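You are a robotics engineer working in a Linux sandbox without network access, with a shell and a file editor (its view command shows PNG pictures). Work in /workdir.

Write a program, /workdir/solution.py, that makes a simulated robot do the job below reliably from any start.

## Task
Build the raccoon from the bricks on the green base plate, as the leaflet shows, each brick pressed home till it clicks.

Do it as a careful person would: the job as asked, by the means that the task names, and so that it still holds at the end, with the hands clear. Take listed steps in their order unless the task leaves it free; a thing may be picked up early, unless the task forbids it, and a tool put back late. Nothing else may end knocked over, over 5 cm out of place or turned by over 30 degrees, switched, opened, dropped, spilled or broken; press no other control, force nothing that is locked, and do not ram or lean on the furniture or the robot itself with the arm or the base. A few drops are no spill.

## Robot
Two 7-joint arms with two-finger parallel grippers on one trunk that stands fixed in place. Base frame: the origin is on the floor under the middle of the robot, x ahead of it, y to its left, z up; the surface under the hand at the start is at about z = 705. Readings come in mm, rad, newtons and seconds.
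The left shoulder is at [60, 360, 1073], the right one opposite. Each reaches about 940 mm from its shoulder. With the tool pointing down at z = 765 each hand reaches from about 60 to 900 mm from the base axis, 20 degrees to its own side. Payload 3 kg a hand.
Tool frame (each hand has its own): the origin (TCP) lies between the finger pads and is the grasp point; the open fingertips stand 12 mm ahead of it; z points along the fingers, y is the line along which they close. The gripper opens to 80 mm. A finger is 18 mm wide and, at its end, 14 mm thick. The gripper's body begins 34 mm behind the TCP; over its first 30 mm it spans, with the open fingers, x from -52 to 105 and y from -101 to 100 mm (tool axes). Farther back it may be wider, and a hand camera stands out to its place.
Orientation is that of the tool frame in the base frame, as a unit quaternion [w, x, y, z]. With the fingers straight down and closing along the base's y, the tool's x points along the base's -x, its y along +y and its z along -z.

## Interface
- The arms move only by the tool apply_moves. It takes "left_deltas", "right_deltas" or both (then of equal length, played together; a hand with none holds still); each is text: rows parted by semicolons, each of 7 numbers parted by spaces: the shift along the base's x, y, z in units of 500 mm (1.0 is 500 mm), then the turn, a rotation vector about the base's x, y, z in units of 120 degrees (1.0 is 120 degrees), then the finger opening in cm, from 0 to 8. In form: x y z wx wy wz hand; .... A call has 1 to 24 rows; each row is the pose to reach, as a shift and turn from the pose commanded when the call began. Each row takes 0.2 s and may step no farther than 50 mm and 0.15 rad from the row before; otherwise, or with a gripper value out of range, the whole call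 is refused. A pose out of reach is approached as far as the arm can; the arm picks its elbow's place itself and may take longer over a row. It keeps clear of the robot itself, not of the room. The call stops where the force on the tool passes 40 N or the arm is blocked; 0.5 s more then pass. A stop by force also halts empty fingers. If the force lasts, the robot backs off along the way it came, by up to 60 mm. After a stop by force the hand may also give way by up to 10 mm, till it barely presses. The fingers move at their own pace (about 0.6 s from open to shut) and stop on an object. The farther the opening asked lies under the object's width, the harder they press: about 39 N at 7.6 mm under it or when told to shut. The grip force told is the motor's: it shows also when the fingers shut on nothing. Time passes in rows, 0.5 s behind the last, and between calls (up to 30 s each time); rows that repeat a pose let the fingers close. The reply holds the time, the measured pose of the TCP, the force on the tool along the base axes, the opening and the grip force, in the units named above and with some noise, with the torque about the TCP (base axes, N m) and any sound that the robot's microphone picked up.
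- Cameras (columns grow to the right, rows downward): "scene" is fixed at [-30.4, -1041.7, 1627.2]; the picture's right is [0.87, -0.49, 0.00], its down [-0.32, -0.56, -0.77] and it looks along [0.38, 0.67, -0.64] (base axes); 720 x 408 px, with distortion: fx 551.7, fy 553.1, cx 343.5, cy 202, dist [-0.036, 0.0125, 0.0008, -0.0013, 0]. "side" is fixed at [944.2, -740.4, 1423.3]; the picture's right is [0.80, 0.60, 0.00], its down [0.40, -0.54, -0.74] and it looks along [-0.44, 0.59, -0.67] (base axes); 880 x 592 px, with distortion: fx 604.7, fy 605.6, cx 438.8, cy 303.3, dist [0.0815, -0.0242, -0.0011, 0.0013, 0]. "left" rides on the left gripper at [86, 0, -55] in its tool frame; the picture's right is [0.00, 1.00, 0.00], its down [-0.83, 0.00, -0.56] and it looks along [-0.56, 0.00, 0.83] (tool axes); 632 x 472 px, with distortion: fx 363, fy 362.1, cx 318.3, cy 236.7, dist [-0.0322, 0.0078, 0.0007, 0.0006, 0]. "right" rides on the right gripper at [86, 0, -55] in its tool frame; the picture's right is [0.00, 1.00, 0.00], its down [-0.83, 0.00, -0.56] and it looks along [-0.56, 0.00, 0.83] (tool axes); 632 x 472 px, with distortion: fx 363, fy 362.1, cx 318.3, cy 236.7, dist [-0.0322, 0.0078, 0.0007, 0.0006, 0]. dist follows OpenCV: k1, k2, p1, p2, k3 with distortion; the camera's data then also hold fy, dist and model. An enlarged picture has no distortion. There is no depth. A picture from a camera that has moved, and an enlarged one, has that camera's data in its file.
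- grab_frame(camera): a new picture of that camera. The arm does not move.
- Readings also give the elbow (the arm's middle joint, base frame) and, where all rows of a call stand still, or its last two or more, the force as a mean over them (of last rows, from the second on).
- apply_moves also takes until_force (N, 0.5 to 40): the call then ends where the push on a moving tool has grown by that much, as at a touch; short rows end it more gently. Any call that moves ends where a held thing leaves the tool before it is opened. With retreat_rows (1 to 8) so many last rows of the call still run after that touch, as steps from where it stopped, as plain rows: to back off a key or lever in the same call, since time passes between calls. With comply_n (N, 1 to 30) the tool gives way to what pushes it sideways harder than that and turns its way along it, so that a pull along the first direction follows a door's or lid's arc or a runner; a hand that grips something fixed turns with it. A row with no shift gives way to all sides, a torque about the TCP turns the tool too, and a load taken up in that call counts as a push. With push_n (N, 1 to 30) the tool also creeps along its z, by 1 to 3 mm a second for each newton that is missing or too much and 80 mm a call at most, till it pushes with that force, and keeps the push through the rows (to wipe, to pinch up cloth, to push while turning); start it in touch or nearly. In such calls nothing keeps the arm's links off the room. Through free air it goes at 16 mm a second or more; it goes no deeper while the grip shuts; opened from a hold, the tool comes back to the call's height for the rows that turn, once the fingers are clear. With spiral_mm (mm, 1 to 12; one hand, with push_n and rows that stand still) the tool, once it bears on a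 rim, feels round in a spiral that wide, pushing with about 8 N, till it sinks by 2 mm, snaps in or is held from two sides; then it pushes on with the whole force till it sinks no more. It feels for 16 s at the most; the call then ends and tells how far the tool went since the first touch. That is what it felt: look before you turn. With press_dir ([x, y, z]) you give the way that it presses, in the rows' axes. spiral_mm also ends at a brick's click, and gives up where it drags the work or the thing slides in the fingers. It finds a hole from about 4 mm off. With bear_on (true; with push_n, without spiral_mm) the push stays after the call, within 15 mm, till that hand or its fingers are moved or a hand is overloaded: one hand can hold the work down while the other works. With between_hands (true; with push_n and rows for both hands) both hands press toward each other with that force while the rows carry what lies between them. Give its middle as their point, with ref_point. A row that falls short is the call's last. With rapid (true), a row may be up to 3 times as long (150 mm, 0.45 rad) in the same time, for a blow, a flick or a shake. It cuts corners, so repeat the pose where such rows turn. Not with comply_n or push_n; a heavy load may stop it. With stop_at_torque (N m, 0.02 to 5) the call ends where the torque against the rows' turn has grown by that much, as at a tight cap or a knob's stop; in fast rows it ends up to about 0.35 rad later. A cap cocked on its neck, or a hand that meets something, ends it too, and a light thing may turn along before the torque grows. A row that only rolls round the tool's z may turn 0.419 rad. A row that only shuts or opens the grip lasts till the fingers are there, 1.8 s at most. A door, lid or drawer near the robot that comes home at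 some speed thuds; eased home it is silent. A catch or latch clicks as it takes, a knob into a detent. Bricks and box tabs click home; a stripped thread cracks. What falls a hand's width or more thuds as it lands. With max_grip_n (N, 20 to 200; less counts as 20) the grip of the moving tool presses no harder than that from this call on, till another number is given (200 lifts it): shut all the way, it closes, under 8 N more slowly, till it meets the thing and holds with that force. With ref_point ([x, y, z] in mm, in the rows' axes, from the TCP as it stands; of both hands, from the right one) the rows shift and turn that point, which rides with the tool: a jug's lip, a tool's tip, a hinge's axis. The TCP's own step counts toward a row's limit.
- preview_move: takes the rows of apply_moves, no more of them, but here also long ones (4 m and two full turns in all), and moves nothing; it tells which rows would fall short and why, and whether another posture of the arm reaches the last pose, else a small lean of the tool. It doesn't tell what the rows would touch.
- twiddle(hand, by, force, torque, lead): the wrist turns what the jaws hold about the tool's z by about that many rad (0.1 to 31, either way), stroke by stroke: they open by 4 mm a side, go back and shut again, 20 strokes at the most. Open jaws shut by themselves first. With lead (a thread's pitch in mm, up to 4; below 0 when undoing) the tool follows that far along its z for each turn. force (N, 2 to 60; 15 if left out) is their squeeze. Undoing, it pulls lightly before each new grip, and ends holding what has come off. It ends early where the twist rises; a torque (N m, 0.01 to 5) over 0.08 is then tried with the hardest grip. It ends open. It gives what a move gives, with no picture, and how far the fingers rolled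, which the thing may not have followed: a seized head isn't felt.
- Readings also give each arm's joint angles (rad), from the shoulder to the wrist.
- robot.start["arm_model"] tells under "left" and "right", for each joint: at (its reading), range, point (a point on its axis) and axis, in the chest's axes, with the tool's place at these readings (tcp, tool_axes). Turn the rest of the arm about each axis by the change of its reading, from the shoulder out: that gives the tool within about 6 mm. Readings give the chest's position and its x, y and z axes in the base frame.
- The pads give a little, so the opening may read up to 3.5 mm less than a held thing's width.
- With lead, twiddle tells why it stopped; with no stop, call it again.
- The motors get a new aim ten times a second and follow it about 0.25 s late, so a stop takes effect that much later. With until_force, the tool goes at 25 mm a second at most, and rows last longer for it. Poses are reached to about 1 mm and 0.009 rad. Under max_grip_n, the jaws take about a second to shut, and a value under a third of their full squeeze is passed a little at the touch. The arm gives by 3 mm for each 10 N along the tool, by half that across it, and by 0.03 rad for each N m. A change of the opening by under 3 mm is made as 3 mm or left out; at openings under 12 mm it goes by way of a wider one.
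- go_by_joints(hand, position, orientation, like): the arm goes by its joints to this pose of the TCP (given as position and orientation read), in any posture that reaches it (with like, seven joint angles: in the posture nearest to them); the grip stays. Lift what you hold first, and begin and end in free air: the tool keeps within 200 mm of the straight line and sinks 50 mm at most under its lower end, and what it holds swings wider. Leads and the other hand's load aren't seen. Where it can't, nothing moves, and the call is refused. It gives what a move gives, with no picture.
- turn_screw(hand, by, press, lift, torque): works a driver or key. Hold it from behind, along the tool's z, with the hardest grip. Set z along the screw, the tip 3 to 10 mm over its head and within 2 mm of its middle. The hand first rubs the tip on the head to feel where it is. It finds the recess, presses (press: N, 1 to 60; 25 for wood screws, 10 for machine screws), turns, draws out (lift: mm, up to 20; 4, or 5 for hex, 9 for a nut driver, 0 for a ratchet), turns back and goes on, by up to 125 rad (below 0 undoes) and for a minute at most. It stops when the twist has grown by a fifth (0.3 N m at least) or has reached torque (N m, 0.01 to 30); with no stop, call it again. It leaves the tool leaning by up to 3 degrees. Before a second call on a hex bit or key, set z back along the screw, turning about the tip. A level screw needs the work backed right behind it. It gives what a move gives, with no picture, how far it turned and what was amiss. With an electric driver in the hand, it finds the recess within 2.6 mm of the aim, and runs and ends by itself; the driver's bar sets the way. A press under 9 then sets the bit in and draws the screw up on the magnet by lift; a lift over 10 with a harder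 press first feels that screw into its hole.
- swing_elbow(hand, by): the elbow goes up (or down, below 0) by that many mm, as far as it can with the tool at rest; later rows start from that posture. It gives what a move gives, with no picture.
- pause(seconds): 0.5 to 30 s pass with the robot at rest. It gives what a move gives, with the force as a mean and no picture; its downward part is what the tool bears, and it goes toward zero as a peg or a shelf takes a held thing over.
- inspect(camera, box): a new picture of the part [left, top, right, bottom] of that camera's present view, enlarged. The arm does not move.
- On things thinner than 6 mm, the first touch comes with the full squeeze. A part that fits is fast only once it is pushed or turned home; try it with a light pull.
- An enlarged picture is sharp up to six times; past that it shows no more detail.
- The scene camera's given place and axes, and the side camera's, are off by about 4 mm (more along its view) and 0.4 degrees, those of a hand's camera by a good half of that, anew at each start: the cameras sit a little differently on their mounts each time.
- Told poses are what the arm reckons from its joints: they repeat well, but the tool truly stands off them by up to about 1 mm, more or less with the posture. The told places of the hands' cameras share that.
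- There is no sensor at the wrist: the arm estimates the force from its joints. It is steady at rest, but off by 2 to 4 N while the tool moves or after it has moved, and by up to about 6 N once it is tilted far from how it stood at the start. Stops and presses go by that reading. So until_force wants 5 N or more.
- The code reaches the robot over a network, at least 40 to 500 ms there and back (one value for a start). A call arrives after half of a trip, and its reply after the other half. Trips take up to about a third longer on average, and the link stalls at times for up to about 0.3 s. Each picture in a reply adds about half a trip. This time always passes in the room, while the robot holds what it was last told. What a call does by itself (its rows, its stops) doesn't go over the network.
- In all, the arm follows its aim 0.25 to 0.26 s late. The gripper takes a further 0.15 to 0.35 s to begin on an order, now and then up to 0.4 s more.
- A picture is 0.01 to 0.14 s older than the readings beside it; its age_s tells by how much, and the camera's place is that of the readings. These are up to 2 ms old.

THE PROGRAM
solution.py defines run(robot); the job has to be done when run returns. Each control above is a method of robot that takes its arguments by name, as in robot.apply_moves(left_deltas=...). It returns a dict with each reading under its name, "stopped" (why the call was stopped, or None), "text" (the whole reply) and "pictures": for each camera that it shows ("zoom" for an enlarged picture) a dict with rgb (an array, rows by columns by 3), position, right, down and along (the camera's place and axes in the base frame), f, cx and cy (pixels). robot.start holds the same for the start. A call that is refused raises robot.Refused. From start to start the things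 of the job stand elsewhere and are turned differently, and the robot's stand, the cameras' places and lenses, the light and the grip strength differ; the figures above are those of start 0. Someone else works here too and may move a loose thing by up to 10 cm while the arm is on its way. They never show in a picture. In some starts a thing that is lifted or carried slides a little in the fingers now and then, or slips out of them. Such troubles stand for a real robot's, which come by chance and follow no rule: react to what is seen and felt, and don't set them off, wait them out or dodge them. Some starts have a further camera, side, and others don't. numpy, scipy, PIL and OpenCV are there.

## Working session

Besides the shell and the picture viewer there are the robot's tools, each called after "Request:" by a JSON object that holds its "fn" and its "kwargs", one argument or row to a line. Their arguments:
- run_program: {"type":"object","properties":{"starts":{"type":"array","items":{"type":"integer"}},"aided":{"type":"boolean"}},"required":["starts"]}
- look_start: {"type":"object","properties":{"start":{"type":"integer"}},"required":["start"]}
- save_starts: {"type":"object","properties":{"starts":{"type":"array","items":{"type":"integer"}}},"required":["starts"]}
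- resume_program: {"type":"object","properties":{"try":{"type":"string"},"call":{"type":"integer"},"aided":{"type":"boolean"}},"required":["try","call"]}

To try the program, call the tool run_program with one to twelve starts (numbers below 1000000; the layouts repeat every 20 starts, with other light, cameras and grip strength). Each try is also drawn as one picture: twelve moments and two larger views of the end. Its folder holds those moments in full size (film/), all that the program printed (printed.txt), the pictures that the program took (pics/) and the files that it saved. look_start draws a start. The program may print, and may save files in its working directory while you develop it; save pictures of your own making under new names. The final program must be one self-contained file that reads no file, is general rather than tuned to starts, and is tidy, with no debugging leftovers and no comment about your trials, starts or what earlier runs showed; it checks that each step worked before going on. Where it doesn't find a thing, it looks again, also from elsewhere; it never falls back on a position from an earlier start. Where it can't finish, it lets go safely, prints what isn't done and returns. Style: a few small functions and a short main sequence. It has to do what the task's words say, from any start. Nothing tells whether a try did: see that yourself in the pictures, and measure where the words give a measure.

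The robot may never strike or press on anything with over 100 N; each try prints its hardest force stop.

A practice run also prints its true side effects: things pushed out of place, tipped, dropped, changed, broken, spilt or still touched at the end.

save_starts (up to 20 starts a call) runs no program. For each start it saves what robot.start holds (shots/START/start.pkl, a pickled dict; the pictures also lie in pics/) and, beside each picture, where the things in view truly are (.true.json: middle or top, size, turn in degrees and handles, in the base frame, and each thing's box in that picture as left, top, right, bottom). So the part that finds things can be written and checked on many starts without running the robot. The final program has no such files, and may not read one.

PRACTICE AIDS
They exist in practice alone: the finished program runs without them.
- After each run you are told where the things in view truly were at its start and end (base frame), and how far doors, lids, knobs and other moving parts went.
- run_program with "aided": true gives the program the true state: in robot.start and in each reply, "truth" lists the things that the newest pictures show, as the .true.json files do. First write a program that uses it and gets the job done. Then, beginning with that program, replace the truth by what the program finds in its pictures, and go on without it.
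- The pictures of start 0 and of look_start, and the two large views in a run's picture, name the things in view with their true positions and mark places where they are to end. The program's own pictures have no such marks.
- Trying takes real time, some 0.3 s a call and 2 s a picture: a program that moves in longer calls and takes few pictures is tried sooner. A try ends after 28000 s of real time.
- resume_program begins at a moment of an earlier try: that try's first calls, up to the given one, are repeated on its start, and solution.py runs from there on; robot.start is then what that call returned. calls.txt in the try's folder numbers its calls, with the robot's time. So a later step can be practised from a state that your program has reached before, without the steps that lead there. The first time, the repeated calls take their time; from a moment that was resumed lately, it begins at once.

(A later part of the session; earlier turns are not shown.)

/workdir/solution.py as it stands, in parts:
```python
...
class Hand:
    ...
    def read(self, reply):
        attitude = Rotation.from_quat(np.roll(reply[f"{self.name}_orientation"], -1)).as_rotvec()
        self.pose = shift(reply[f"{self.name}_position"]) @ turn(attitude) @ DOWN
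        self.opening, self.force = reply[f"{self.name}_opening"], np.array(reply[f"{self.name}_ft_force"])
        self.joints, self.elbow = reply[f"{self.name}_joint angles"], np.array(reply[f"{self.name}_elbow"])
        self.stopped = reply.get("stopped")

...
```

Request:
{"fn": "run_program", "kwargs": {
  "starts": [112,113,114,115,116,117,118,119,124,126,138,145]
}}

```text
start 112: the program ran to its end; ended at 631 s after 494 calls; force stops 0; side effects: none; picture: runs/033_start112/film.png
truly, at the start (base frame, mm): light green base plate middle [374.0, -1.0, 710.0], turned -55.0 degrees; black two-by-three brick middle [422.0, 261.0, 723.0], turned 90.0 degrees; black two-by-three brick middle [410.0, -298.0, 723.0], turned -58.0 degrees; black two-by-two brick middle [367.0, -409.0, 723.0], turned -142.0 degrees; grey two-by-six brick middle [507.0, -263.0, 723.0], turned -138.0 degrees; white two-by-two brick middle [494.0, 195.0, 723.0], turned 85.0 degrees; white two-by-two brick middle [496.0, 369.0, 723.0], turned 85.0 degrees; grey two-by-two sloped brick middle [454.0, -451.0, 723.0], turned 16.0 degrees; grey two-by-two sloped brick middle [523.0, -416.0, 723.0], turned 51.0 degrees; black two-by-two sloped brick middle [350.0, 236.0, 723.0], turned 90.0 degrees; white two-by-four brick middle [424.0, 354.0, 723.0], turned -90.0 degrees; black two-by-six brick middle [355.0, 346.0, 723.0], turned -92.0 degrees; grey two-by-four brick middle [491.0, 283.0, 723.0], turned 90.0 degrees; black two-by-two sloped brick middle [477.0, -350.0, 723.0], turned -5.0 degrees; black two-by-two sloped brick middle [354.0, -264.0, 723.0], turned -91.0 degrees; green stacking ring middle [715.0, -215.0, 714.0], turned -90.0 degrees
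truly, at the end (base frame, mm): light green base plate middle [381.0, 0.0, 710.0], turned -54.0 degrees; black two-by-three brick middle [347.0, 35.0, 723.0], turned 36.0 degrees; black two-by-three brick middle [384.0, -17.0, 723.0], turned -144.0 degrees; black two-by-two brick middle [409.0, -38.0, 723.0], turned -54.0 degrees; grey two-by-six brick middle [372.0, 13.0, 742.0], turned -54.0 degrees; white two-by-two brick middle [409.0, -39.0, 742.0], turned 126.0 degrees; white two-by-two brick middle [372.0, 13.0, 762.0], turned 36.0 degrees; grey two-by-two sloped brick middle [391.0, -13.0, 762.0], turned -54.0 degrees; grey two-by-two sloped brick middle [353.0, 39.0, 762.0], turned 126.0 degrees; black two-by-two sloped brick middle [382.0, 1.0, 838.0], turned 126.0 degrees; white two-by-four brick middle [372.0, 13.0, 781.0], turned -54.0 degrees; black two-by-six brick middle [372.0, 13.0, 800.0], turned -54.0 degrees; grey two-by-four brick middle [372.0, 13.0, 819.0], turned 126.0 degrees; black two-by-two sloped brick middle [409.0, -39.0, 762.0], turned 126.0 degrees; black two-by-two sloped brick middle [363.0, 26.0, 838.0], turned -54.0 degrees; wooden play tray middle [434.0, -342.0, 712.0], turned -89.0 degrees
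truly, parts that move: left birch drawer slides from 0 (shut) to 304 (open) mm: 0 at the start, 0 to 0 on the way, 0 at the end
Setback with the white 2x4 brick: the brick is not where it was seen.
The raccoon is built.

start 113: the program ran to its end; ended at 644 s after 492 calls; force stops 0; side effects: none; picture: runs/033_start113/film.png
truly, at the start (base frame, mm): light green base plate middle [310.0, -35.0, 710.0], turned -121.0 degrees; black two-by-three brick middle [391.0, 240.0, 723.0], turned 95.0 degrees; black two-by-three brick middle [376.0, -327.0, 723.0], turned -122.0 degrees; black two-by-two brick middle [283.0, -364.0, 723.0], turned 86.0 degrees; grey two-by-six brick middle [427.0, -206.0, 723.0], turned -148.0 degrees; white two-by-two brick middle [468.0, 180.0, 723.0], turned 90.0 degrees; white two-by-two brick middle [454.0, 354.0, 723.0], turned 90.0 degrees; grey two-by-two sloped brick middle [432.0, -485.0, 717.0], turned -130.0 degrees; grey two-by-two sloped brick middle [455.0, -314.0, 723.0], turned 101.0 degrees; black two-by-two sloped brick middle [321.0, 208.0, 723.0], turned 95.0 degrees; white two-by-four brick middle [384.0, 333.0, 723.0], turned -85.0 degrees; black two-by-six brick middle [316.0, 318.0, 723.0], turned -87.0 degrees; grey two-by-four brick middle [458.0, 268.0, 723.0], turned 95.0 degrees; black two-by-two sloped brick middle [473.0, -379.0, 723.0], turned -148.0 degrees; black two-by-two sloped brick middle [314.0, -248.0, 723.0], turned 11.0 degrees; green stacking ring middle [665.0, -165.0, 714.0], turned -90.0 degrees
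truly, at the end (base frame, mm): light green base plate middle [316.0, -40.0, 710.0], turned -120.0 degrees; black two-by-three brick middle [333.0, 5.0, 723.0], turned 150.0 degrees; black two-by-three brick middle [301.0, -50.0, 723.0], turned -30.0 degrees; black two-by-two brick middle [292.0, -82.0, 723.0], turned 60.0 degrees; grey two-by-six brick middle [324.0, -26.0, 742.0], turned -120.0 degrees; white two-by-two brick middle [292.0, -82.0, 742.0], turned 60.0 degrees; white two-by-two brick middle [324.0, -26.0, 762.0], turned 60.0 degrees; grey two-by-two sloped brick middle [308.0, -54.0, 761.0], turned -120.0 degrees; grey two-by-two sloped brick middle [340.0, 1.0, 762.0], turned 60.0 degrees; black two-by-two sloped brick middle [292.0, -82.0, 762.0], turned 60.0 degrees; white two-by-four brick middle [324.0, -27.0, 781.0], turned -120.0 degrees; black two-by-six brick middle [324.0, -27.0, 800.0], turned -120.0 degrees; grey two-by-four brick middle [324.0, -27.0, 819.0], turned 60.0 degrees; black two-by-two sloped brick middle [332.0, -13.0, 838.0], turned -120.0 degrees; black two-by-two sloped brick middle [316.0, -41.0, 839.0], turned 60.0 degrees; green hexagon block middle [608.0, -449.0, 724.0], turned -39.0 degrees
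truly, parts that move: left birch drawer slides from 0 (shut) to 304 (open) mm: 0 at the start, 0 to 0 on the way, 0 at the end; middle birch drawer slides from 0 (shut) to 304 (open) mm: 0 at the start, 0 to 0 on the way, 0 at the end
Setback with the black 2x3 brick: the brick is not where it was seen.
The raccoon is built.

start 114: the program ran to its end; ended at 608 s after 465 calls; force stops 0; side effects: none; picture: runs/033_start114/film.png
truly, at the start (base frame, mm): light green base plate middle [471.0, -140.0, 710.0], turned -97.0 degrees; black two-by-three brick middle [442.0, 148.0, 723.0], turned 92.0 degrees; black two-by-three brick middle [423.0, -583.0, 723.0], turned -170.0 degrees; black two-by-two brick middle [485.0, -383.0, 723.0], turned 96.0 degrees; grey two-by-six brick middle [417.0, -417.0, 723.0], turned 94.0 degrees; white two-by-two brick middle [516.0, 84.0, 723.0], turned 86.0 degrees; white two-by-two brick middle [513.0, 258.0, 723.0], turned 87.0 degrees; grey two-by-two sloped brick middle [520.0, -570.0, 723.0], turned -44.0 degrees; grey two-by-two sloped brick middle [333.0, -518.0, 723.0], turned -163.0 degrees; black two-by-two sloped brick middle [371.0, 121.0, 723.0], turned 91.0 degrees; white two-by-four brick middle [441.0, 241.0, 723.0], turned -89.0 degrees; black two-by-six brick middle [373.0, 231.0, 723.0], turned -91.0 degrees; grey two-by-four brick middle [511.0, 172.0, 723.0], turned 91.0 degrees; black two-by-two sloped brick middle [472.0, -512.0, 723.0], turned -15.0 degrees; black two-by-two sloped brick middle [346.0, -389.0, 723.0], turned -90.0 degrees; wooden play tray middle [449.0, 161.0, 712.0], turned -90.0 degrees
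truly, at the end (base frame, mm): light green base plate middle [479.0, -141.0, 710.0], turned -97.0 degrees; black two-by-three brick middle [469.0, -156.0, 723.0], turned -7.0 degrees; black two-by-three brick middle [477.0, -93.0, 723.0], turned 173.0 degrees; black two-by-two brick middle [473.0, -189.0, 723.0], turned 173.0 degrees; grey two-by-six brick middle [481.0, -126.0, 742.0], turned 83.0 degrees; white two-by-two brick middle [473.0, -189.0, 742.0], turned 83.0 degrees; white two-by-two brick middle [481.0, -126.0, 762.0], turned 83.0 degrees; grey two-by-two sloped brick middle [485.0, -94.0, 762.0], turned 83.0 degrees; grey two-by-two sloped brick middle [477.0, -157.0, 762.0], turned -97.0 degrees; black two-by-two sloped brick middle [479.0, -141.0, 838.0], turned 83.0 degrees; white two-by-four brick middle [481.0, -126.0, 781.0], turned -97.0 degrees; black two-by-six brick middle [481.0, -126.0, 800.0], turned -97.0 degrees; grey two-by-four brick middle [481.0, -126.0, 819.0], turned 83.0 degrees; black two-by-two sloped brick middle [473.0, -189.0, 762.0], turned 83.0 degrees; black two-by-two sloped brick middle [483.0, -110.0, 838.0], turned -97.0 degrees; wooden play tray middle [428.0, -466.0, 712.0], turned -88.0 degrees
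truly, parts that move: left birch drawer slides from 0 (shut) to 304 (open) mm: 0 at the start, 0 to 0 on the way, 0 at the end
The raccoon is built.

start 115: the program ran to its end; ended at 694 s after 506 calls; force stops 0; side effects: none; picture: runs/033_start115/film.png
truly, at the start (base frame, mm): light green base plate middle [472.0, -107.0, 710.0], turned -176.0 degrees; black two-by-three brick middle [500.0, 165.0, 723.0], turned 92.0 degrees; black two-by-three brick middle [538.0, -508.0, 723.0], turned 62.0 degrees; black two-by-two brick middle [551.0, -435.0, 723.0], turned -117.0 degrees; grey two-by-six brick middle [564.0, -306.0, 723.0], turned 19.0 degrees; white two-by-two brick middle [574.0, 101.0, 723.0], turned 86.0 degrees; white two-by-two brick middle [570.0, 275.0, 723.0], turned 87.0 degrees; grey two-by-two sloped brick middle [497.0, -587.0, 717.0], turned 153.0 degrees; grey two-by-two sloped brick middle [476.0, -510.0, 723.0], turned -93.0 degrees; black two-by-two sloped brick middle [429.0, 138.0, 723.0], turned 92.0 degrees; white two-by-four brick middle [499.0, 258.0, 723.0], turned -88.0 degrees; black two-by-six brick middle [430.0, 247.0, 723.0], turned -90.0 degrees; grey two-by-four brick middle [569.0, 189.0, 723.0], turned 91.0 degrees; black two-by-two sloped brick middle [606.0, -471.0, 723.0], turned -114.0 degrees; black two-by-two sloped brick middle [431.0, -448.0, 723.0], turned 76.0 degrees; wooden play tray middle [507.0, 178.0, 712.0], turned -90.0 degrees
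truly, at the end (base frame, mm): light green base plate middle [481.0, -109.0, 710.0], turned -176.0 degrees; black two-by-three brick middle [464.0, -102.0, 723.0], turned 94.0 degrees; black two-by-three brick middle [528.0, -98.0, 723.0], turned 94.0 degrees; black two-by-two brick middle [433.0, -112.0, 723.0], turned -176.0 degrees; grey two-by-six brick middle [497.0, -108.0, 742.0], turned 4.0 degrees; white two-by-two brick middle [497.0, -108.0, 762.0], turned 4.0 degrees; white two-by-two brick middle [433.0, -112.0, 742.0], turned 4.0 degrees; grey two-by-two sloped brick middle [529.0, -106.0, 762.0], turned 4.0 degrees; grey two-by-two sloped brick middle [465.0, -110.0, 762.0], turned -176.0 degrees; black two-by-two sloped brick middle [481.0, -109.0, 839.0], turned 4.0 degrees; white two-by-four brick middle [497.0, -108.0, 781.0], turned -176.0 degrees; black two-by-six brick middle [497.0, -108.0, 800.0], turned -176.0 degrees; grey two-by-four brick middle [497.0, -108.0, 819.0], turned 4.0 degrees; black two-by-two sloped brick middle [513.0, -107.0, 838.0], turned -176.0 degrees; black two-by-two sloped brick middle [433.0, -112.0, 761.0], turned 4.0 degrees; wooden play tray middle [507.0, 178.0, 712.0], turned -90.0 degrees
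truly, parts that move: left birch drawer slides from 0 (shut) to 304 (open) mm: 0 at the start, 0 to 0 on the way, 0 at the end; middle birch drawer slides from 0 (shut) to 304 (open) mm: 0 at the start, 0 to 0 on the way, 0 at the end
Setback with the black 2x3 brick: the brick is not where it was seen.
The raccoon is built.

start 116: the program ran to its end; ended at 720 s after 475 calls; force stops 0; side effects: none; picture: runs/033_start116/film.png
truly, at the start (base frame, mm): light green base plate middle [439.0, -105.0, 710.0], turned 170.0 degrees; black two-by-three brick middle [471.0, 218.0, 723.0], turned 95.0 degrees; black two-by-three brick middle [408.0, -410.0, 723.0], turned 56.0 degrees; black two-by-two brick middle [557.0, -322.0, 723.0], turned 157.0 degrees; grey two-by-six brick middle [476.0, -331.0, 723.0], turned 99.0 degrees; white two-by-two brick middle [548.0, 158.0, 723.0], turned 90.0 degrees; white two-by-two brick middle [534.0, 332.0, 723.0], turned 90.0 degrees; grey two-by-two sloped brick middle [449.0, -469.0, 723.0], turned -56.0 degrees; grey two-by-two sloped brick middle [574.0, -397.0, 723.0], turned 81.0 degrees; black two-by-two sloped brick middle [401.0, 186.0, 723.0], turned 95.0 degrees; white two-by-four brick middle [464.0, 310.0, 723.0], turned -85.0 degrees; black two-by-six brick middle [396.0, 296.0, 723.0], turned -87.0 degrees; grey two-by-four brick middle [538.0, 246.0, 723.0], turned 95.0 degrees; black two-by-two sloped brick middle [397.0, -320.0, 723.0], turned 48.0 degrees; black two-by-two sloped brick middle [559.0, -455.0, 723.0], turned 39.0 degrees; wooden play tray middle [476.0, 231.0, 712.0], turned -86.0 degrees
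truly, at the end (base frame, mm): light green base plate middle [447.0, -107.0, 710.0], turned 170.0 degrees; black two-by-three brick middle [462.0, -118.0, 723.0], turned 80.0 degrees; black two-by-three brick middle [399.0, -107.0, 723.0], turned 80.0 degrees; black two-by-two brick middle [495.0, -116.0, 723.0], turned 80.0 degrees; grey two-by-six brick middle [432.0, -105.0, 742.0], turned 170.0 degrees; white two-by-two brick middle [495.0, -116.0, 742.0], turned 170.0 degrees; white two-by-two brick middle [432.0, -105.0, 762.0], turned 170.0 degrees; grey two-by-two sloped brick middle [463.0, -110.0, 762.0], turned -10.0 degrees; grey two-by-two sloped brick middle [400.0, -99.0, 762.0], turned 170.0 degrees; black two-by-two sloped brick middle [447.0, -107.0, 838.0], turned 170.0 degrees; white two-by-four brick middle [432.0, -104.0, 781.0], turned -10.0 degrees; black two-by-six brick middle [432.0, -104.0, 800.0], turned -10.0 degrees; grey two-by-four brick middle [432.0, -104.0, 819.0], turned 170.0 degrees; black two-by-two sloped brick middle [416.0, -102.0, 838.0], turned -10.0 degrees; black two-by-two sloped brick middle [495.0, -116.0, 762.0], turned 170.0 degrees; wooden play tray middle [476.0, 231.0, 712.0], turned -86.0 degrees
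truly, parts that move: left birch drawer slides from 0 (shut) to 304 (open) mm: 0 at the start, 0 to 0 on the way, 0 at the end
The raccoon is built.

start 117: the program ran to its end; ended at 630 s after 463 calls; force stops 0; side effects: none; picture: runs/033_start117/film.png
truly, at the start (base frame, mm): light green base plate middle [349.0, 9.0, 710.0], turned -168.0 degrees; black two-by-three brick middle [396.0, 289.0, 723.0], turned 93.0 degrees; black two-by-three brick middle [362.0, -433.0, 723.0], turned 163.0 degrees; black two-by-two brick middle [441.0, -242.0, 723.0], turned 99.0 degrees; grey two-by-six brick middle [374.0, -280.0, 723.0], turned 97.0 degrees; white two-by-two brick middle [471.0, 227.0, 723.0], turned 87.0 degrees; white two-by-two brick middle [464.0, 401.0, 723.0], turned 88.0 degrees; grey two-by-two sloped brick middle [294.0, -437.0, 723.0], turned -61.0 degrees; grey two-by-two sloped brick middle [486.0, -291.0, 723.0], turned -144.0 degrees; black two-by-two sloped brick middle [326.0, 261.0, 723.0], turned 93.0 degrees; white two-by-four brick middle [393.0, 382.0, 723.0], turned -87.0 degrees; black two-by-six brick middle [325.0, 371.0, 723.0], turned -89.0 degrees; grey two-by-four brick middle [464.0, 315.0, 723.0], turned 92.0 degrees; black two-by-two sloped brick middle [447.0, -390.0, 723.0], turned -117.0 degrees; black two-by-two sloped brick middle [302.0, -255.0, 723.0], turned -87.0 degrees; leaflet middle [691.0, 135.0, 838.0], turned -100.0 degrees
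truly, at the end (base frame, mm): light green base plate middle [355.0, 7.0, 710.0], turned -168.0 degrees; black two-by-three brick middle [400.0, 25.0, 723.0], turned 102.0 degrees; black two-by-three brick middle [337.0, 12.0, 723.0], turned -78.0 degrees; black two-by-two brick middle [308.0, -3.0, 723.0], turned 12.0 degrees; grey two-by-six brick middle [370.0, 10.0, 742.0], turned 12.0 degrees; white two-by-two brick middle [308.0, -3.0, 742.0], turned 12.0 degrees; white two-by-two brick middle [370.0, 10.0, 762.0], turned -78.0 degrees; grey two-by-two sloped brick middle [339.0, 4.0, 762.0], turned -168.0 degrees; grey two-by-two sloped brick middle [402.0, 17.0, 762.0], turned 12.0 degrees; black two-by-two sloped brick middle [308.0, -3.0, 761.0], turned 12.0 degrees; white two-by-four brick middle [370.0, 10.0, 781.0], turned -168.0 degrees; black two-by-six brick middle [370.0, 10.0, 800.0], turned -168.0 degrees; grey two-by-four brick middle [370.0, 10.0, 819.0], turned 12.0 degrees; black two-by-two sloped brick middle [386.0, 13.0, 838.0], turned -168.0 degrees; black two-by-two sloped brick middle [355.0, 7.0, 838.0], turned 12.0 degrees; wooden play tray middle [387.0, -328.0, 712.0], turned -85.0 degrees
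truly, parts that move: left birch drawer slides from 0 (shut) to 304 (open) mm: 0 at the start, 0 to 0 on the way, 0 at the end
The raccoon is built.

start 118: the program ran to its end; ended at 793 s after 583 calls; force stops 0; side effects: none; picture: runs/033_start118/film.png
truly, at the start (base frame, mm): light green base plate middle [497.0, -132.0, 710.0], turned 173.0 degrees; black two-by-three brick middle [475.0, 155.0, 723.0], turned 88.0 degrees; black two-by-three brick middle [454.0, -632.0, 717.0], turned -165.0 degrees; black two-by-two brick middle [582.0, -484.0, 723.0], turned -148.0 degrees; grey two-by-six brick middle [477.0, -401.0, 723.0], turned 92.0 degrees; white two-by-two brick middle [545.0, 86.0, 723.0], turned 83.0 degrees; white two-by-two brick middle [552.0, 260.0, 723.0], turned 83.0 degrees; grey two-by-two sloped brick middle [392.0, -540.0, 723.0], turned -140.0 degrees; grey two-by-two sloped brick middle [390.0, -626.0, 717.0], turned -81.0 degrees; black two-by-two sloped brick middle [402.0, 132.0, 723.0], turned 88.0 degrees; white two-by-four brick middle [479.0, 247.0, 723.0], turned -92.0 degrees; black two-by-six brick middle [410.0, 241.0, 723.0], turned -94.0 degrees; grey two-by-four brick middle [545.0, 174.0, 723.0], turned 88.0 degrees; black two-by-two sloped brick middle [557.0, -566.0, 723.0], turned -58.0 degrees; black two-by-two sloped brick middle [400.0, -356.0, 723.0], turned 75.0 degrees; wooden play tray middle [482.0, 167.0, 712.0], turned -93.0 degrees
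truly, at the end (base frame, mm): light green base plate middle [507.0, -133.0, 710.0], turned 172.0 degrees; black two-by-three brick middle [458.0, -134.0, 723.0], turned 82.0 degrees; black two-by-three brick middle [522.0, -143.0, 723.0], turned -98.0 degrees; black two-by-two brick middle [554.0, -140.0, 723.0], turned 172.0 degrees; grey two-by-six brick middle [491.0, -130.0, 742.0], turned -8.0 degrees; white two-by-two brick middle [554.0, -140.0, 742.0], turned -8.0 degrees; white two-by-two brick middle [491.0, -130.0, 762.0], turned 172.0 degrees; grey two-by-two sloped brick middle [460.0, -126.0, 762.0], turned 172.0 degrees; grey two-by-two sloped brick middle [523.0, -135.0, 762.0], turned -8.0 degrees; black two-by-two sloped brick middle [475.0, -128.0, 839.0], turned -8.0 degrees; white two-by-four brick middle [491.0, -130.0, 781.0], turned -8.0 degrees; black two-by-six brick middle [491.0, -130.0, 800.0], turned -8.0 degrees; grey two-by-four brick middle [491.0, -130.0, 819.0], turned 172.0 degrees; black two-by-two sloped brick middle [507.0, -133.0, 838.0], turned 172.0 degrees; black two-by-two sloped brick middle [554.0, -140.0, 762.0], turned 172.0 degrees; wooden play tray middle [485.0, -450.0, 712.0], turned -90.0 degrees
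truly, parts that move: left birch drawer slides from 0 (shut) to 304 (open) mm: 0 at the start, 0 to 0 on the way, 0 at the end; middle birch drawer slides from 0 (shut) to 304 (open) mm: 0 at the start, 0 to 0 on the way, 0 at the end
Setback with the black 2x3 brick: the fingers met something beside the brick.
Setback with the black 2x3 brick: the fingers met something beside the brick.
Setback with the black 2x3 brick: the brick is not where it was seen.
The raccoon is built.

start 119: the program ran to its end; ended at 658 s after 473 calls; force stops 0; side effects: none; picture: runs/033_start119/film.png
truly, at the start (base frame, mm): light green base plate middle [365.0, -59.0, 710.0], turned 28.0 degrees; black two-by-three brick middle [367.0, 213.0, 723.0], turned 91.0 degrees; black two-by-three brick middle [314.0, -370.0, 723.0], turned -12.0 degrees; black two-by-two brick middle [364.0, -467.0, 723.0], turned -133.0 degrees; grey two-by-six brick middle [390.0, -304.0, 723.0], turned 89.0 degrees; white two-by-two brick middle [440.0, 148.0, 723.0], turned 85.0 degrees; white two-by-two brick middle [439.0, 322.0, 723.0], turned 86.0 degrees; grey two-by-two sloped brick middle [398.0, -397.0, 723.0], turned -32.0 degrees; grey two-by-two sloped brick middle [444.0, -330.0, 723.0], turned -116.0 degrees; black two-by-two sloped brick middle [295.0, 187.0, 723.0], turned 91.0 degrees; white two-by-four brick middle [367.0, 306.0, 723.0], turned -89.0 degrees; black two-by-six brick middle [298.0, 297.0, 723.0], turned -91.0 degrees; grey two-by-four brick middle [436.0, 236.0, 723.0], turned 90.0 degrees; black two-by-two sloped brick middle [459.0, -437.0, 723.0], turned -116.0 degrees; black two-by-two sloped brick middle [322.0, -270.0,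 723.0], turned -95.0 degrees; blue stacking ring middle [585.0, -270.0, 714.0], turned -90.0 degrees
truly, at the end (base frame, mm): light green base plate middle [369.0, -62.0, 710.0], turned 28.0 degrees; black two-by-three brick middle [408.0, -33.0, 723.0], turned 118.0 degrees; black two-by-three brick middle [351.0, -62.0, 723.0], turned 118.0 degrees; black two-by-two brick middle [326.0, -84.0, 723.0], turned -152.0 degrees; grey two-by-six brick middle [383.0, -55.0, 742.0], turned 28.0 degrees; white two-by-two brick middle [327.0, -84.0, 742.0], turned 28.0 degrees; white two-by-two brick middle [383.0, -55.0, 762.0], turned 28.0 degrees; grey two-by-two sloped brick middle [412.0, -40.0, 762.0], turned 28.0 degrees; grey two-by-two sloped brick middle [355.0, -69.0, 762.0], turned -152.0 degrees; black two-by-two sloped brick middle [326.0, -84.0, 762.0], turned 28.0 degrees; white two-by-four brick middle [383.0, -55.0, 781.0], turned -152.0 degrees; black two-by-six brick middle [383.0, -55.0, 800.0], turned -152.0 degrees; grey two-by-four brick middle [383.0, -55.0, 819.0], turned 28.0 degrees; black two-by-two sloped brick middle [397.0, -47.0, 838.0], turned -152.0 degrees; black two-by-two sloped brick middle [369.0, -62.0, 838.0], turned 27.0 degrees; wooden play tray middle [396.0, -353.0, 712.0], turned -93.0 degrees
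truly, parts that move: left birch drawer slides from 0 (shut) to 304 (open) mm: 0 at the start, 0 to 0 on the way, 0 at the end
The raccoon is built.

start 124: the program ran to its end; ended at 743 s after 493 calls; force stops 0; side effects: none; picture: runs/033_start124/film.png
truly, at the start (base frame, mm): light green base plate middle [492.0, -162.0, 710.0], turned 49.0 degrees; black two-by-three brick middle [540.0, 187.0, 723.0], turned 96.0 degrees; black two-by-three brick middle [439.0, -442.0, 723.0], turned 88.0 degrees; black two-by-two brick middle [587.0, -512.0, 723.0], turned -54.0 degrees; grey two-by-six brick middle [536.0, -435.0, 723.0], turned 177.0 degrees; white two-by-two brick middle [618.0, 128.0, 723.0], turned 90.0 degrees; white two-by-two brick middle [602.0, 301.0, 723.0], turned 91.0 degrees; grey two-by-two sloped brick middle [520.0, -365.0, 723.0], turned -129.0 degrees; grey two-by-two sloped brick middle [595.0, -380.0, 723.0], turned 107.0 degrees; black two-by-two sloped brick middle [470.0, 154.0, 723.0], turned 96.0 degrees; white two-by-four brick middle [532.0, 279.0, 723.0], turned -84.0 degrees; black two-by-six brick middle [464.0, 264.0, 723.0], turned -86.0 degrees; grey two-by-four brick middle [606.0, 215.0, 723.0], turned 95.0 degrees; black two-by-two sloped brick middle [529.0, -535.0, 723.0], turned -155.0 degrees; black two-by-two sloped brick middle [433.0, -379.0, 723.0], turned 44.0 degrees; wooden play tray middle [545.0, 199.0, 712.0], turned -86.0 degrees
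truly, at the end (base frame, mm): light green base plate middle [504.0, -163.0, 710.0], turned 47.0 degrees; black two-by-three brick middle [487.0, -170.0, 723.0], turned 137.0 degrees; black two-by-three brick middle [530.0, -123.0, 723.0], turned 137.0 degrees; black two-by-two brick middle [471.0, -199.0, 723.0], turned -43.0 degrees; grey two-by-six brick middle [515.0, -152.0, 742.0], turned -133.0 degrees; white two-by-two brick middle [515.0, -152.0, 762.0], turned 47.0 degrees; white two-by-two brick middle [471.0, -199.0, 742.0], turned 47.0 degrees; grey two-by-two sloped brick middle [493.0, -175.0, 762.0], turned -133.0 degrees; grey two-by-two sloped brick middle [536.0, -128.0, 762.0], turned 47.0 degrees; black two-by-two sloped brick middle [504.0, -163.0, 838.0], turned 47.0 degrees; white two-by-four brick middle [515.0, -152.0, 781.0], turned -133.0 degrees; black two-by-six brick middle [515.0, -152.0, 800.0], turned -133.0 degrees; grey two-by-four brick middle [515.0, -152.0, 819.0], turned 47.0 degrees; black two-by-two sloped brick middle [525.0, -140.0, 838.0], turned -133.0 degrees; black two-by-two sloped brick middle [471.0, -198.0, 762.0], turned 47.0 degrees; wooden play tray middle [545.0, 199.0, 712.0], turned -86.0 degrees
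truly, parts that move: left birch drawer slides from 0 (shut) to 304 (open) mm: 0 at the start, 0 to 0 on the way, 0 at the end
Setback with the black slope brick: the brick is not where it was seen.
The raccoon is built.

start 126: the program ran to its end; ended at 670 s after 517 calls; force stops 0; side effects: none; picture: runs/033_start126/film.png
truly, at the start (base frame, mm): light green base plate middle [342.0, -138.0, 710.0], turned 175.0 degrees; black two-by-three brick middle [384.0, 168.0, 723.0], turned 102.0 degrees; black two-by-three brick middle [300.0, -366.0, 723.0], turned -106.0 degrees; black two-by-two brick middle [329.0, -522.0, 723.0], turned -58.0 degrees; grey two-by-six brick middle [459.0, -383.0, 723.0], turned 179.0 degrees; white two-by-two brick middle [469.0, 119.0, 723.0], turned 97.0 degrees; white two-by-two brick middle [433.0, 289.0, 723.0], turned 97.0 degrees; grey two-by-two sloped brick middle [442.0, -515.0, 723.0], turned -113.0 degrees; grey two-by-two sloped brick middle [469.0, -441.0, 723.0], turned -133.0 degrees; black two-by-two sloped brick middle [319.0, 129.0, 723.0], turned 102.0 degrees; white two-by-four brick middle [366.0, 260.0, 723.0], turned -78.0 degrees; black two-by-six brick middle [301.0, 237.0, 723.0], turned -80.0 degrees; grey two-by-four brick middle [447.0, 204.0, 723.0], turned 102.0 degrees; black two-by-two sloped brick middle [305.0, -643.0, 717.0], turned -14.0 degrees; black two-by-two sloped brick middle [411.0, -569.0, 723.0], turned -10.0 degrees; leaflet middle [694.0, -9.0, 838.0], turned -90.0 degrees
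truly, at the end (base frame, mm): light green base plate middle [347.0, -143.0, 710.0], turned 176.0 degrees; black two-by-three brick middle [298.0, -147.0, 723.0], turned 86.0 degrees; black two-by-three brick middle [362.0, -152.0, 723.0], turned -94.0 degrees; black two-by-two brick middle [395.0, -146.0, 723.0], turned -94.0 degrees; grey two-by-six brick middle [331.0, -141.0, 742.0], turned 176.0 degrees; white two-by-two brick middle [395.0, -146.0, 742.0], turned -4.0 degrees; white two-by-two brick middle [331.0, -142.0, 761.0], turned -4.0 degrees; grey two-by-two sloped brick middle [363.0, -144.0, 762.0], turned -4.0 degrees; grey two-by-two sloped brick middle [299.0, -139.0, 761.0], turned 176.0 degrees; black two-by-two sloped brick middle [315.0, -140.0, 838.0], turned -5.0 degrees; white two-by-four brick middle [331.0, -142.0, 781.0], turned 176.0 degrees; black two-by-six brick middle [331.0, -142.0, 800.0], turned 176.0 degrees; grey two-by-four brick middle [331.0, -142.0, 819.0], turned -4.0 degrees; black two-by-two sloped brick middle [347.0, -143.0, 838.0], turned 176.0 degrees; black two-by-two sloped brick middle [395.0, -146.0, 762.0], turned 176.0 degrees; wooden play tray middle [388.0, 182.0, 712.0], turned -79.0 degrees
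truly, parts that move: left birch drawer slides from 0 (shut) to 304 (open) mm: 0 at the start, 0 to 0 on the way, 0 at the end; middle birch drawer slides from 0 (shut) to 304 (open) mm: 0 at the start, 0 to 0 on the way, 0 at the end
The raccoon is built.

start 138: the program ran to its end; ended at 758 s after 554 calls; force stops 0; side effects: none; picture: runs/033_start138/film.png
truly, at the start (base frame, mm): light green base plate middle [497.0, -132.0, 710.0], turned 173.0 degrees; black two-by-three brick middle [475.0, 155.0, 723.0], turned 88.0 degrees; black two-by-three brick middle [454.0, -632.0, 717.0], turned -165.0 degrees; black two-by-two brick middle [582.0, -484.0, 723.0], turned -148.0 degrees; grey two-by-six brick middle [477.0, -401.0, 723.0], turned 92.0 degrees; white two-by-two brick middle [545.0, 86.0, 723.0], turned 83.0 degrees; white two-by-two brick middle [552.0, 260.0, 723.0], turned 83.0 degrees; grey two-by-two sloped brick middle [392.0, -540.0, 723.0], turned -140.0 degrees; grey two-by-two sloped brick middle [390.0, -626.0, 717.0], turned -81.0 degrees; black two-by-two sloped brick middle [402.0, 132.0, 723.0], turned 88.0 degrees; white two-by-four brick middle [479.0, 247.0, 723.0], turned -92.0 degrees; black two-by-six brick middle [410.0, 241.0, 723.0], turned -94.0 degrees; grey two-by-four brick middle [545.0, 174.0, 723.0], turned 88.0 degrees; black two-by-two sloped brick middle [557.0, -566.0, 723.0], turned -58.0 degrees; black two-by-two sloped brick middle [400.0, -356.0, 723.0], turned 75.0 degrees; wooden play tray middle [482.0, 167.0, 712.0], turned -93.0 degrees
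truly, at the end (base frame, mm): light green base plate middle [504.0, -133.0, 710.0], turned 173.0 degrees; black two-by-three brick middle [456.0, -135.0, 723.0], turned 83.0 degrees; black two-by-three brick middle [519.0, -143.0, 723.0], turned -97.0 degrees; black two-by-two brick middle [552.0, -139.0, 723.0], turned 173.0 degrees; grey two-by-six brick middle [488.0, -131.0, 742.0], turned -7.0 degrees; white two-by-two brick middle [552.0, -139.0, 742.0], turned -7.0 degrees; white two-by-two brick middle [488.0, -131.0, 762.0], turned 173.0 degrees; grey two-by-two sloped brick middle [457.0, -127.0, 762.0], turned 173.0 degrees; grey two-by-two sloped brick middle [520.0, -135.0, 762.0], turned -7.0 degrees; black two-by-two sloped brick middle [473.0, -129.0, 838.0], turned -7.0 degrees; white two-by-four brick middle [488.0, -131.0, 781.0], turned -7.0 degrees; black two-by-six brick middle [488.0, -131.0, 800.0], turned -7.0 degrees; grey two-by-four brick middle [488.0, -131.0, 819.0], turned 173.0 degrees; black two-by-two sloped brick middle [504.0, -133.0, 838.0], turned 173.0 degrees; black two-by-two sloped brick middle [552.0, -139.0, 762.0], turned 173.0 degrees; wooden play tray middle [485.0, -450.0, 712.0], turned -90.0 degrees
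truly, parts that move: left birch drawer slides from 0 (shut) to 304 (open) mm: 0 at the start, 0 to 0 on the way, 0 at the end; middle birch drawer slides from 0 (shut) to 304 (open) mm: 0 at the start, 0 to 0 on the way, 0 at the end
Setback with the black 2x3 brick: the fingers met something beside the brick.
Setback with the black 2x3 brick: the fingers met something beside the brick.
The raccoon is built.

start 145: the program ran to its end; ended at 702 s after 544 calls; force stops 0; side effects: none; picture: runs/033_start145/film.png
truly, at the start (base frame, mm): light green base plate middle [381.0, -199.0, 710.0], turned -91.0 degrees; black two-by-three brick middle [371.0, 52.0, 723.0], turned 85.0 degrees; black two-by-three brick middle [310.0, -430.0, 723.0], turned -168.0 degrees; black two-by-two brick middle [452.0, -394.0, 723.0], turned 85.0 degrees; grey two-by-six brick middle [379.0, -415.0, 723.0], turned 83.0 degrees; white two-by-two brick middle [436.0, -20.0, 723.0], turned 79.0 degrees; white two-by-two brick middle [453.0, 153.0, 723.0], turned 80.0 degrees; grey two-by-two sloped brick middle [338.0, -633.0, 717.0], turned -68.0 degrees; grey two-by-two sloped brick middle [308.0, -525.0, 723.0], turned -160.0 degrees; black two-by-two sloped brick middle [296.0, 34.0, 723.0], turned 85.0 degrees; white two-by-four brick middle [380.0, 145.0, 723.0], turned -95.0 degrees; black two-by-six brick middle [311.0, 143.0, 723.0], turned -97.0 degrees; grey two-by-four brick middle [441.0, 68.0, 723.0], turned 84.0 degrees; black two-by-two sloped brick middle [357.0, -573.0, 723.0], turned 85.0 degrees; black two-by-two sloped brick middle [400.0, -517.0, 723.0], turned 153.0 degrees; leaflet middle [673.0, 3.0, 838.0], turned -83.0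 degrees
truly, at the end (base frame, mm): light green base plate middle [388.0, -197.0, 710.0], turned -90.0 degrees; black two-by-three brick middle [380.0, -149.0, 723.0], turned 0.0 degrees; black two-by-three brick middle [380.0, -213.0, 723.0], turned 180.0 degrees; black two-by-two brick middle [388.0, -245.0, 723.0], turned 180.0 degrees; grey two-by-six brick middle [388.0, -181.0, 742.0], turned 90.0 degrees; white two-by-two brick middle [388.0, -245.0, 742.0], turned 90.0 degrees; white two-by-two brick middle [388.0, -181.0, 761.0], turned 90.0 degrees; grey two-by-two sloped brick middle [388.0, -213.0, 762.0], turned -90.0 degrees; grey two-by-two sloped brick middle [388.0, -149.0, 762.0], turned 90.0 degrees; black two-by-two sloped brick middle [388.0, -245.0, 761.0], turned 90.0 degrees; white two-by-four brick middle [388.0, -181.0, 781.0], turned -90.0 degrees; black two-by-six brick middle [388.0, -181.0, 800.0], turned -90.0 degrees; grey two-by-four brick middle [388.0, -181.0, 819.0], turned 90.0 degrees; black two-by-two sloped brick middle [388.0, -197.0, 838.0], turned 90.0 degrees; black two-by-two sloped brick middle [388.0, -165.0, 838.0], turned -90.0 degrees; green hexagon block middle [608.0, -599.0, 724.0], turned -39.0 degrees
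truly, parts that move: left birch drawer slides from 0 (shut) to 304 (open) mm: 0 at the start, 0 to 0 on the way, 0 at the end; middle birch drawer slides from 0 (shut) to 304 (open) mm: 0 at the start, 0 to 0 on the way, 0 at the end
Setback with the grey slope brick: the fingers met something beside the brick.
Setback with the grey slope brick: the fingers met something beside the brick.
The raccoon is built.
```

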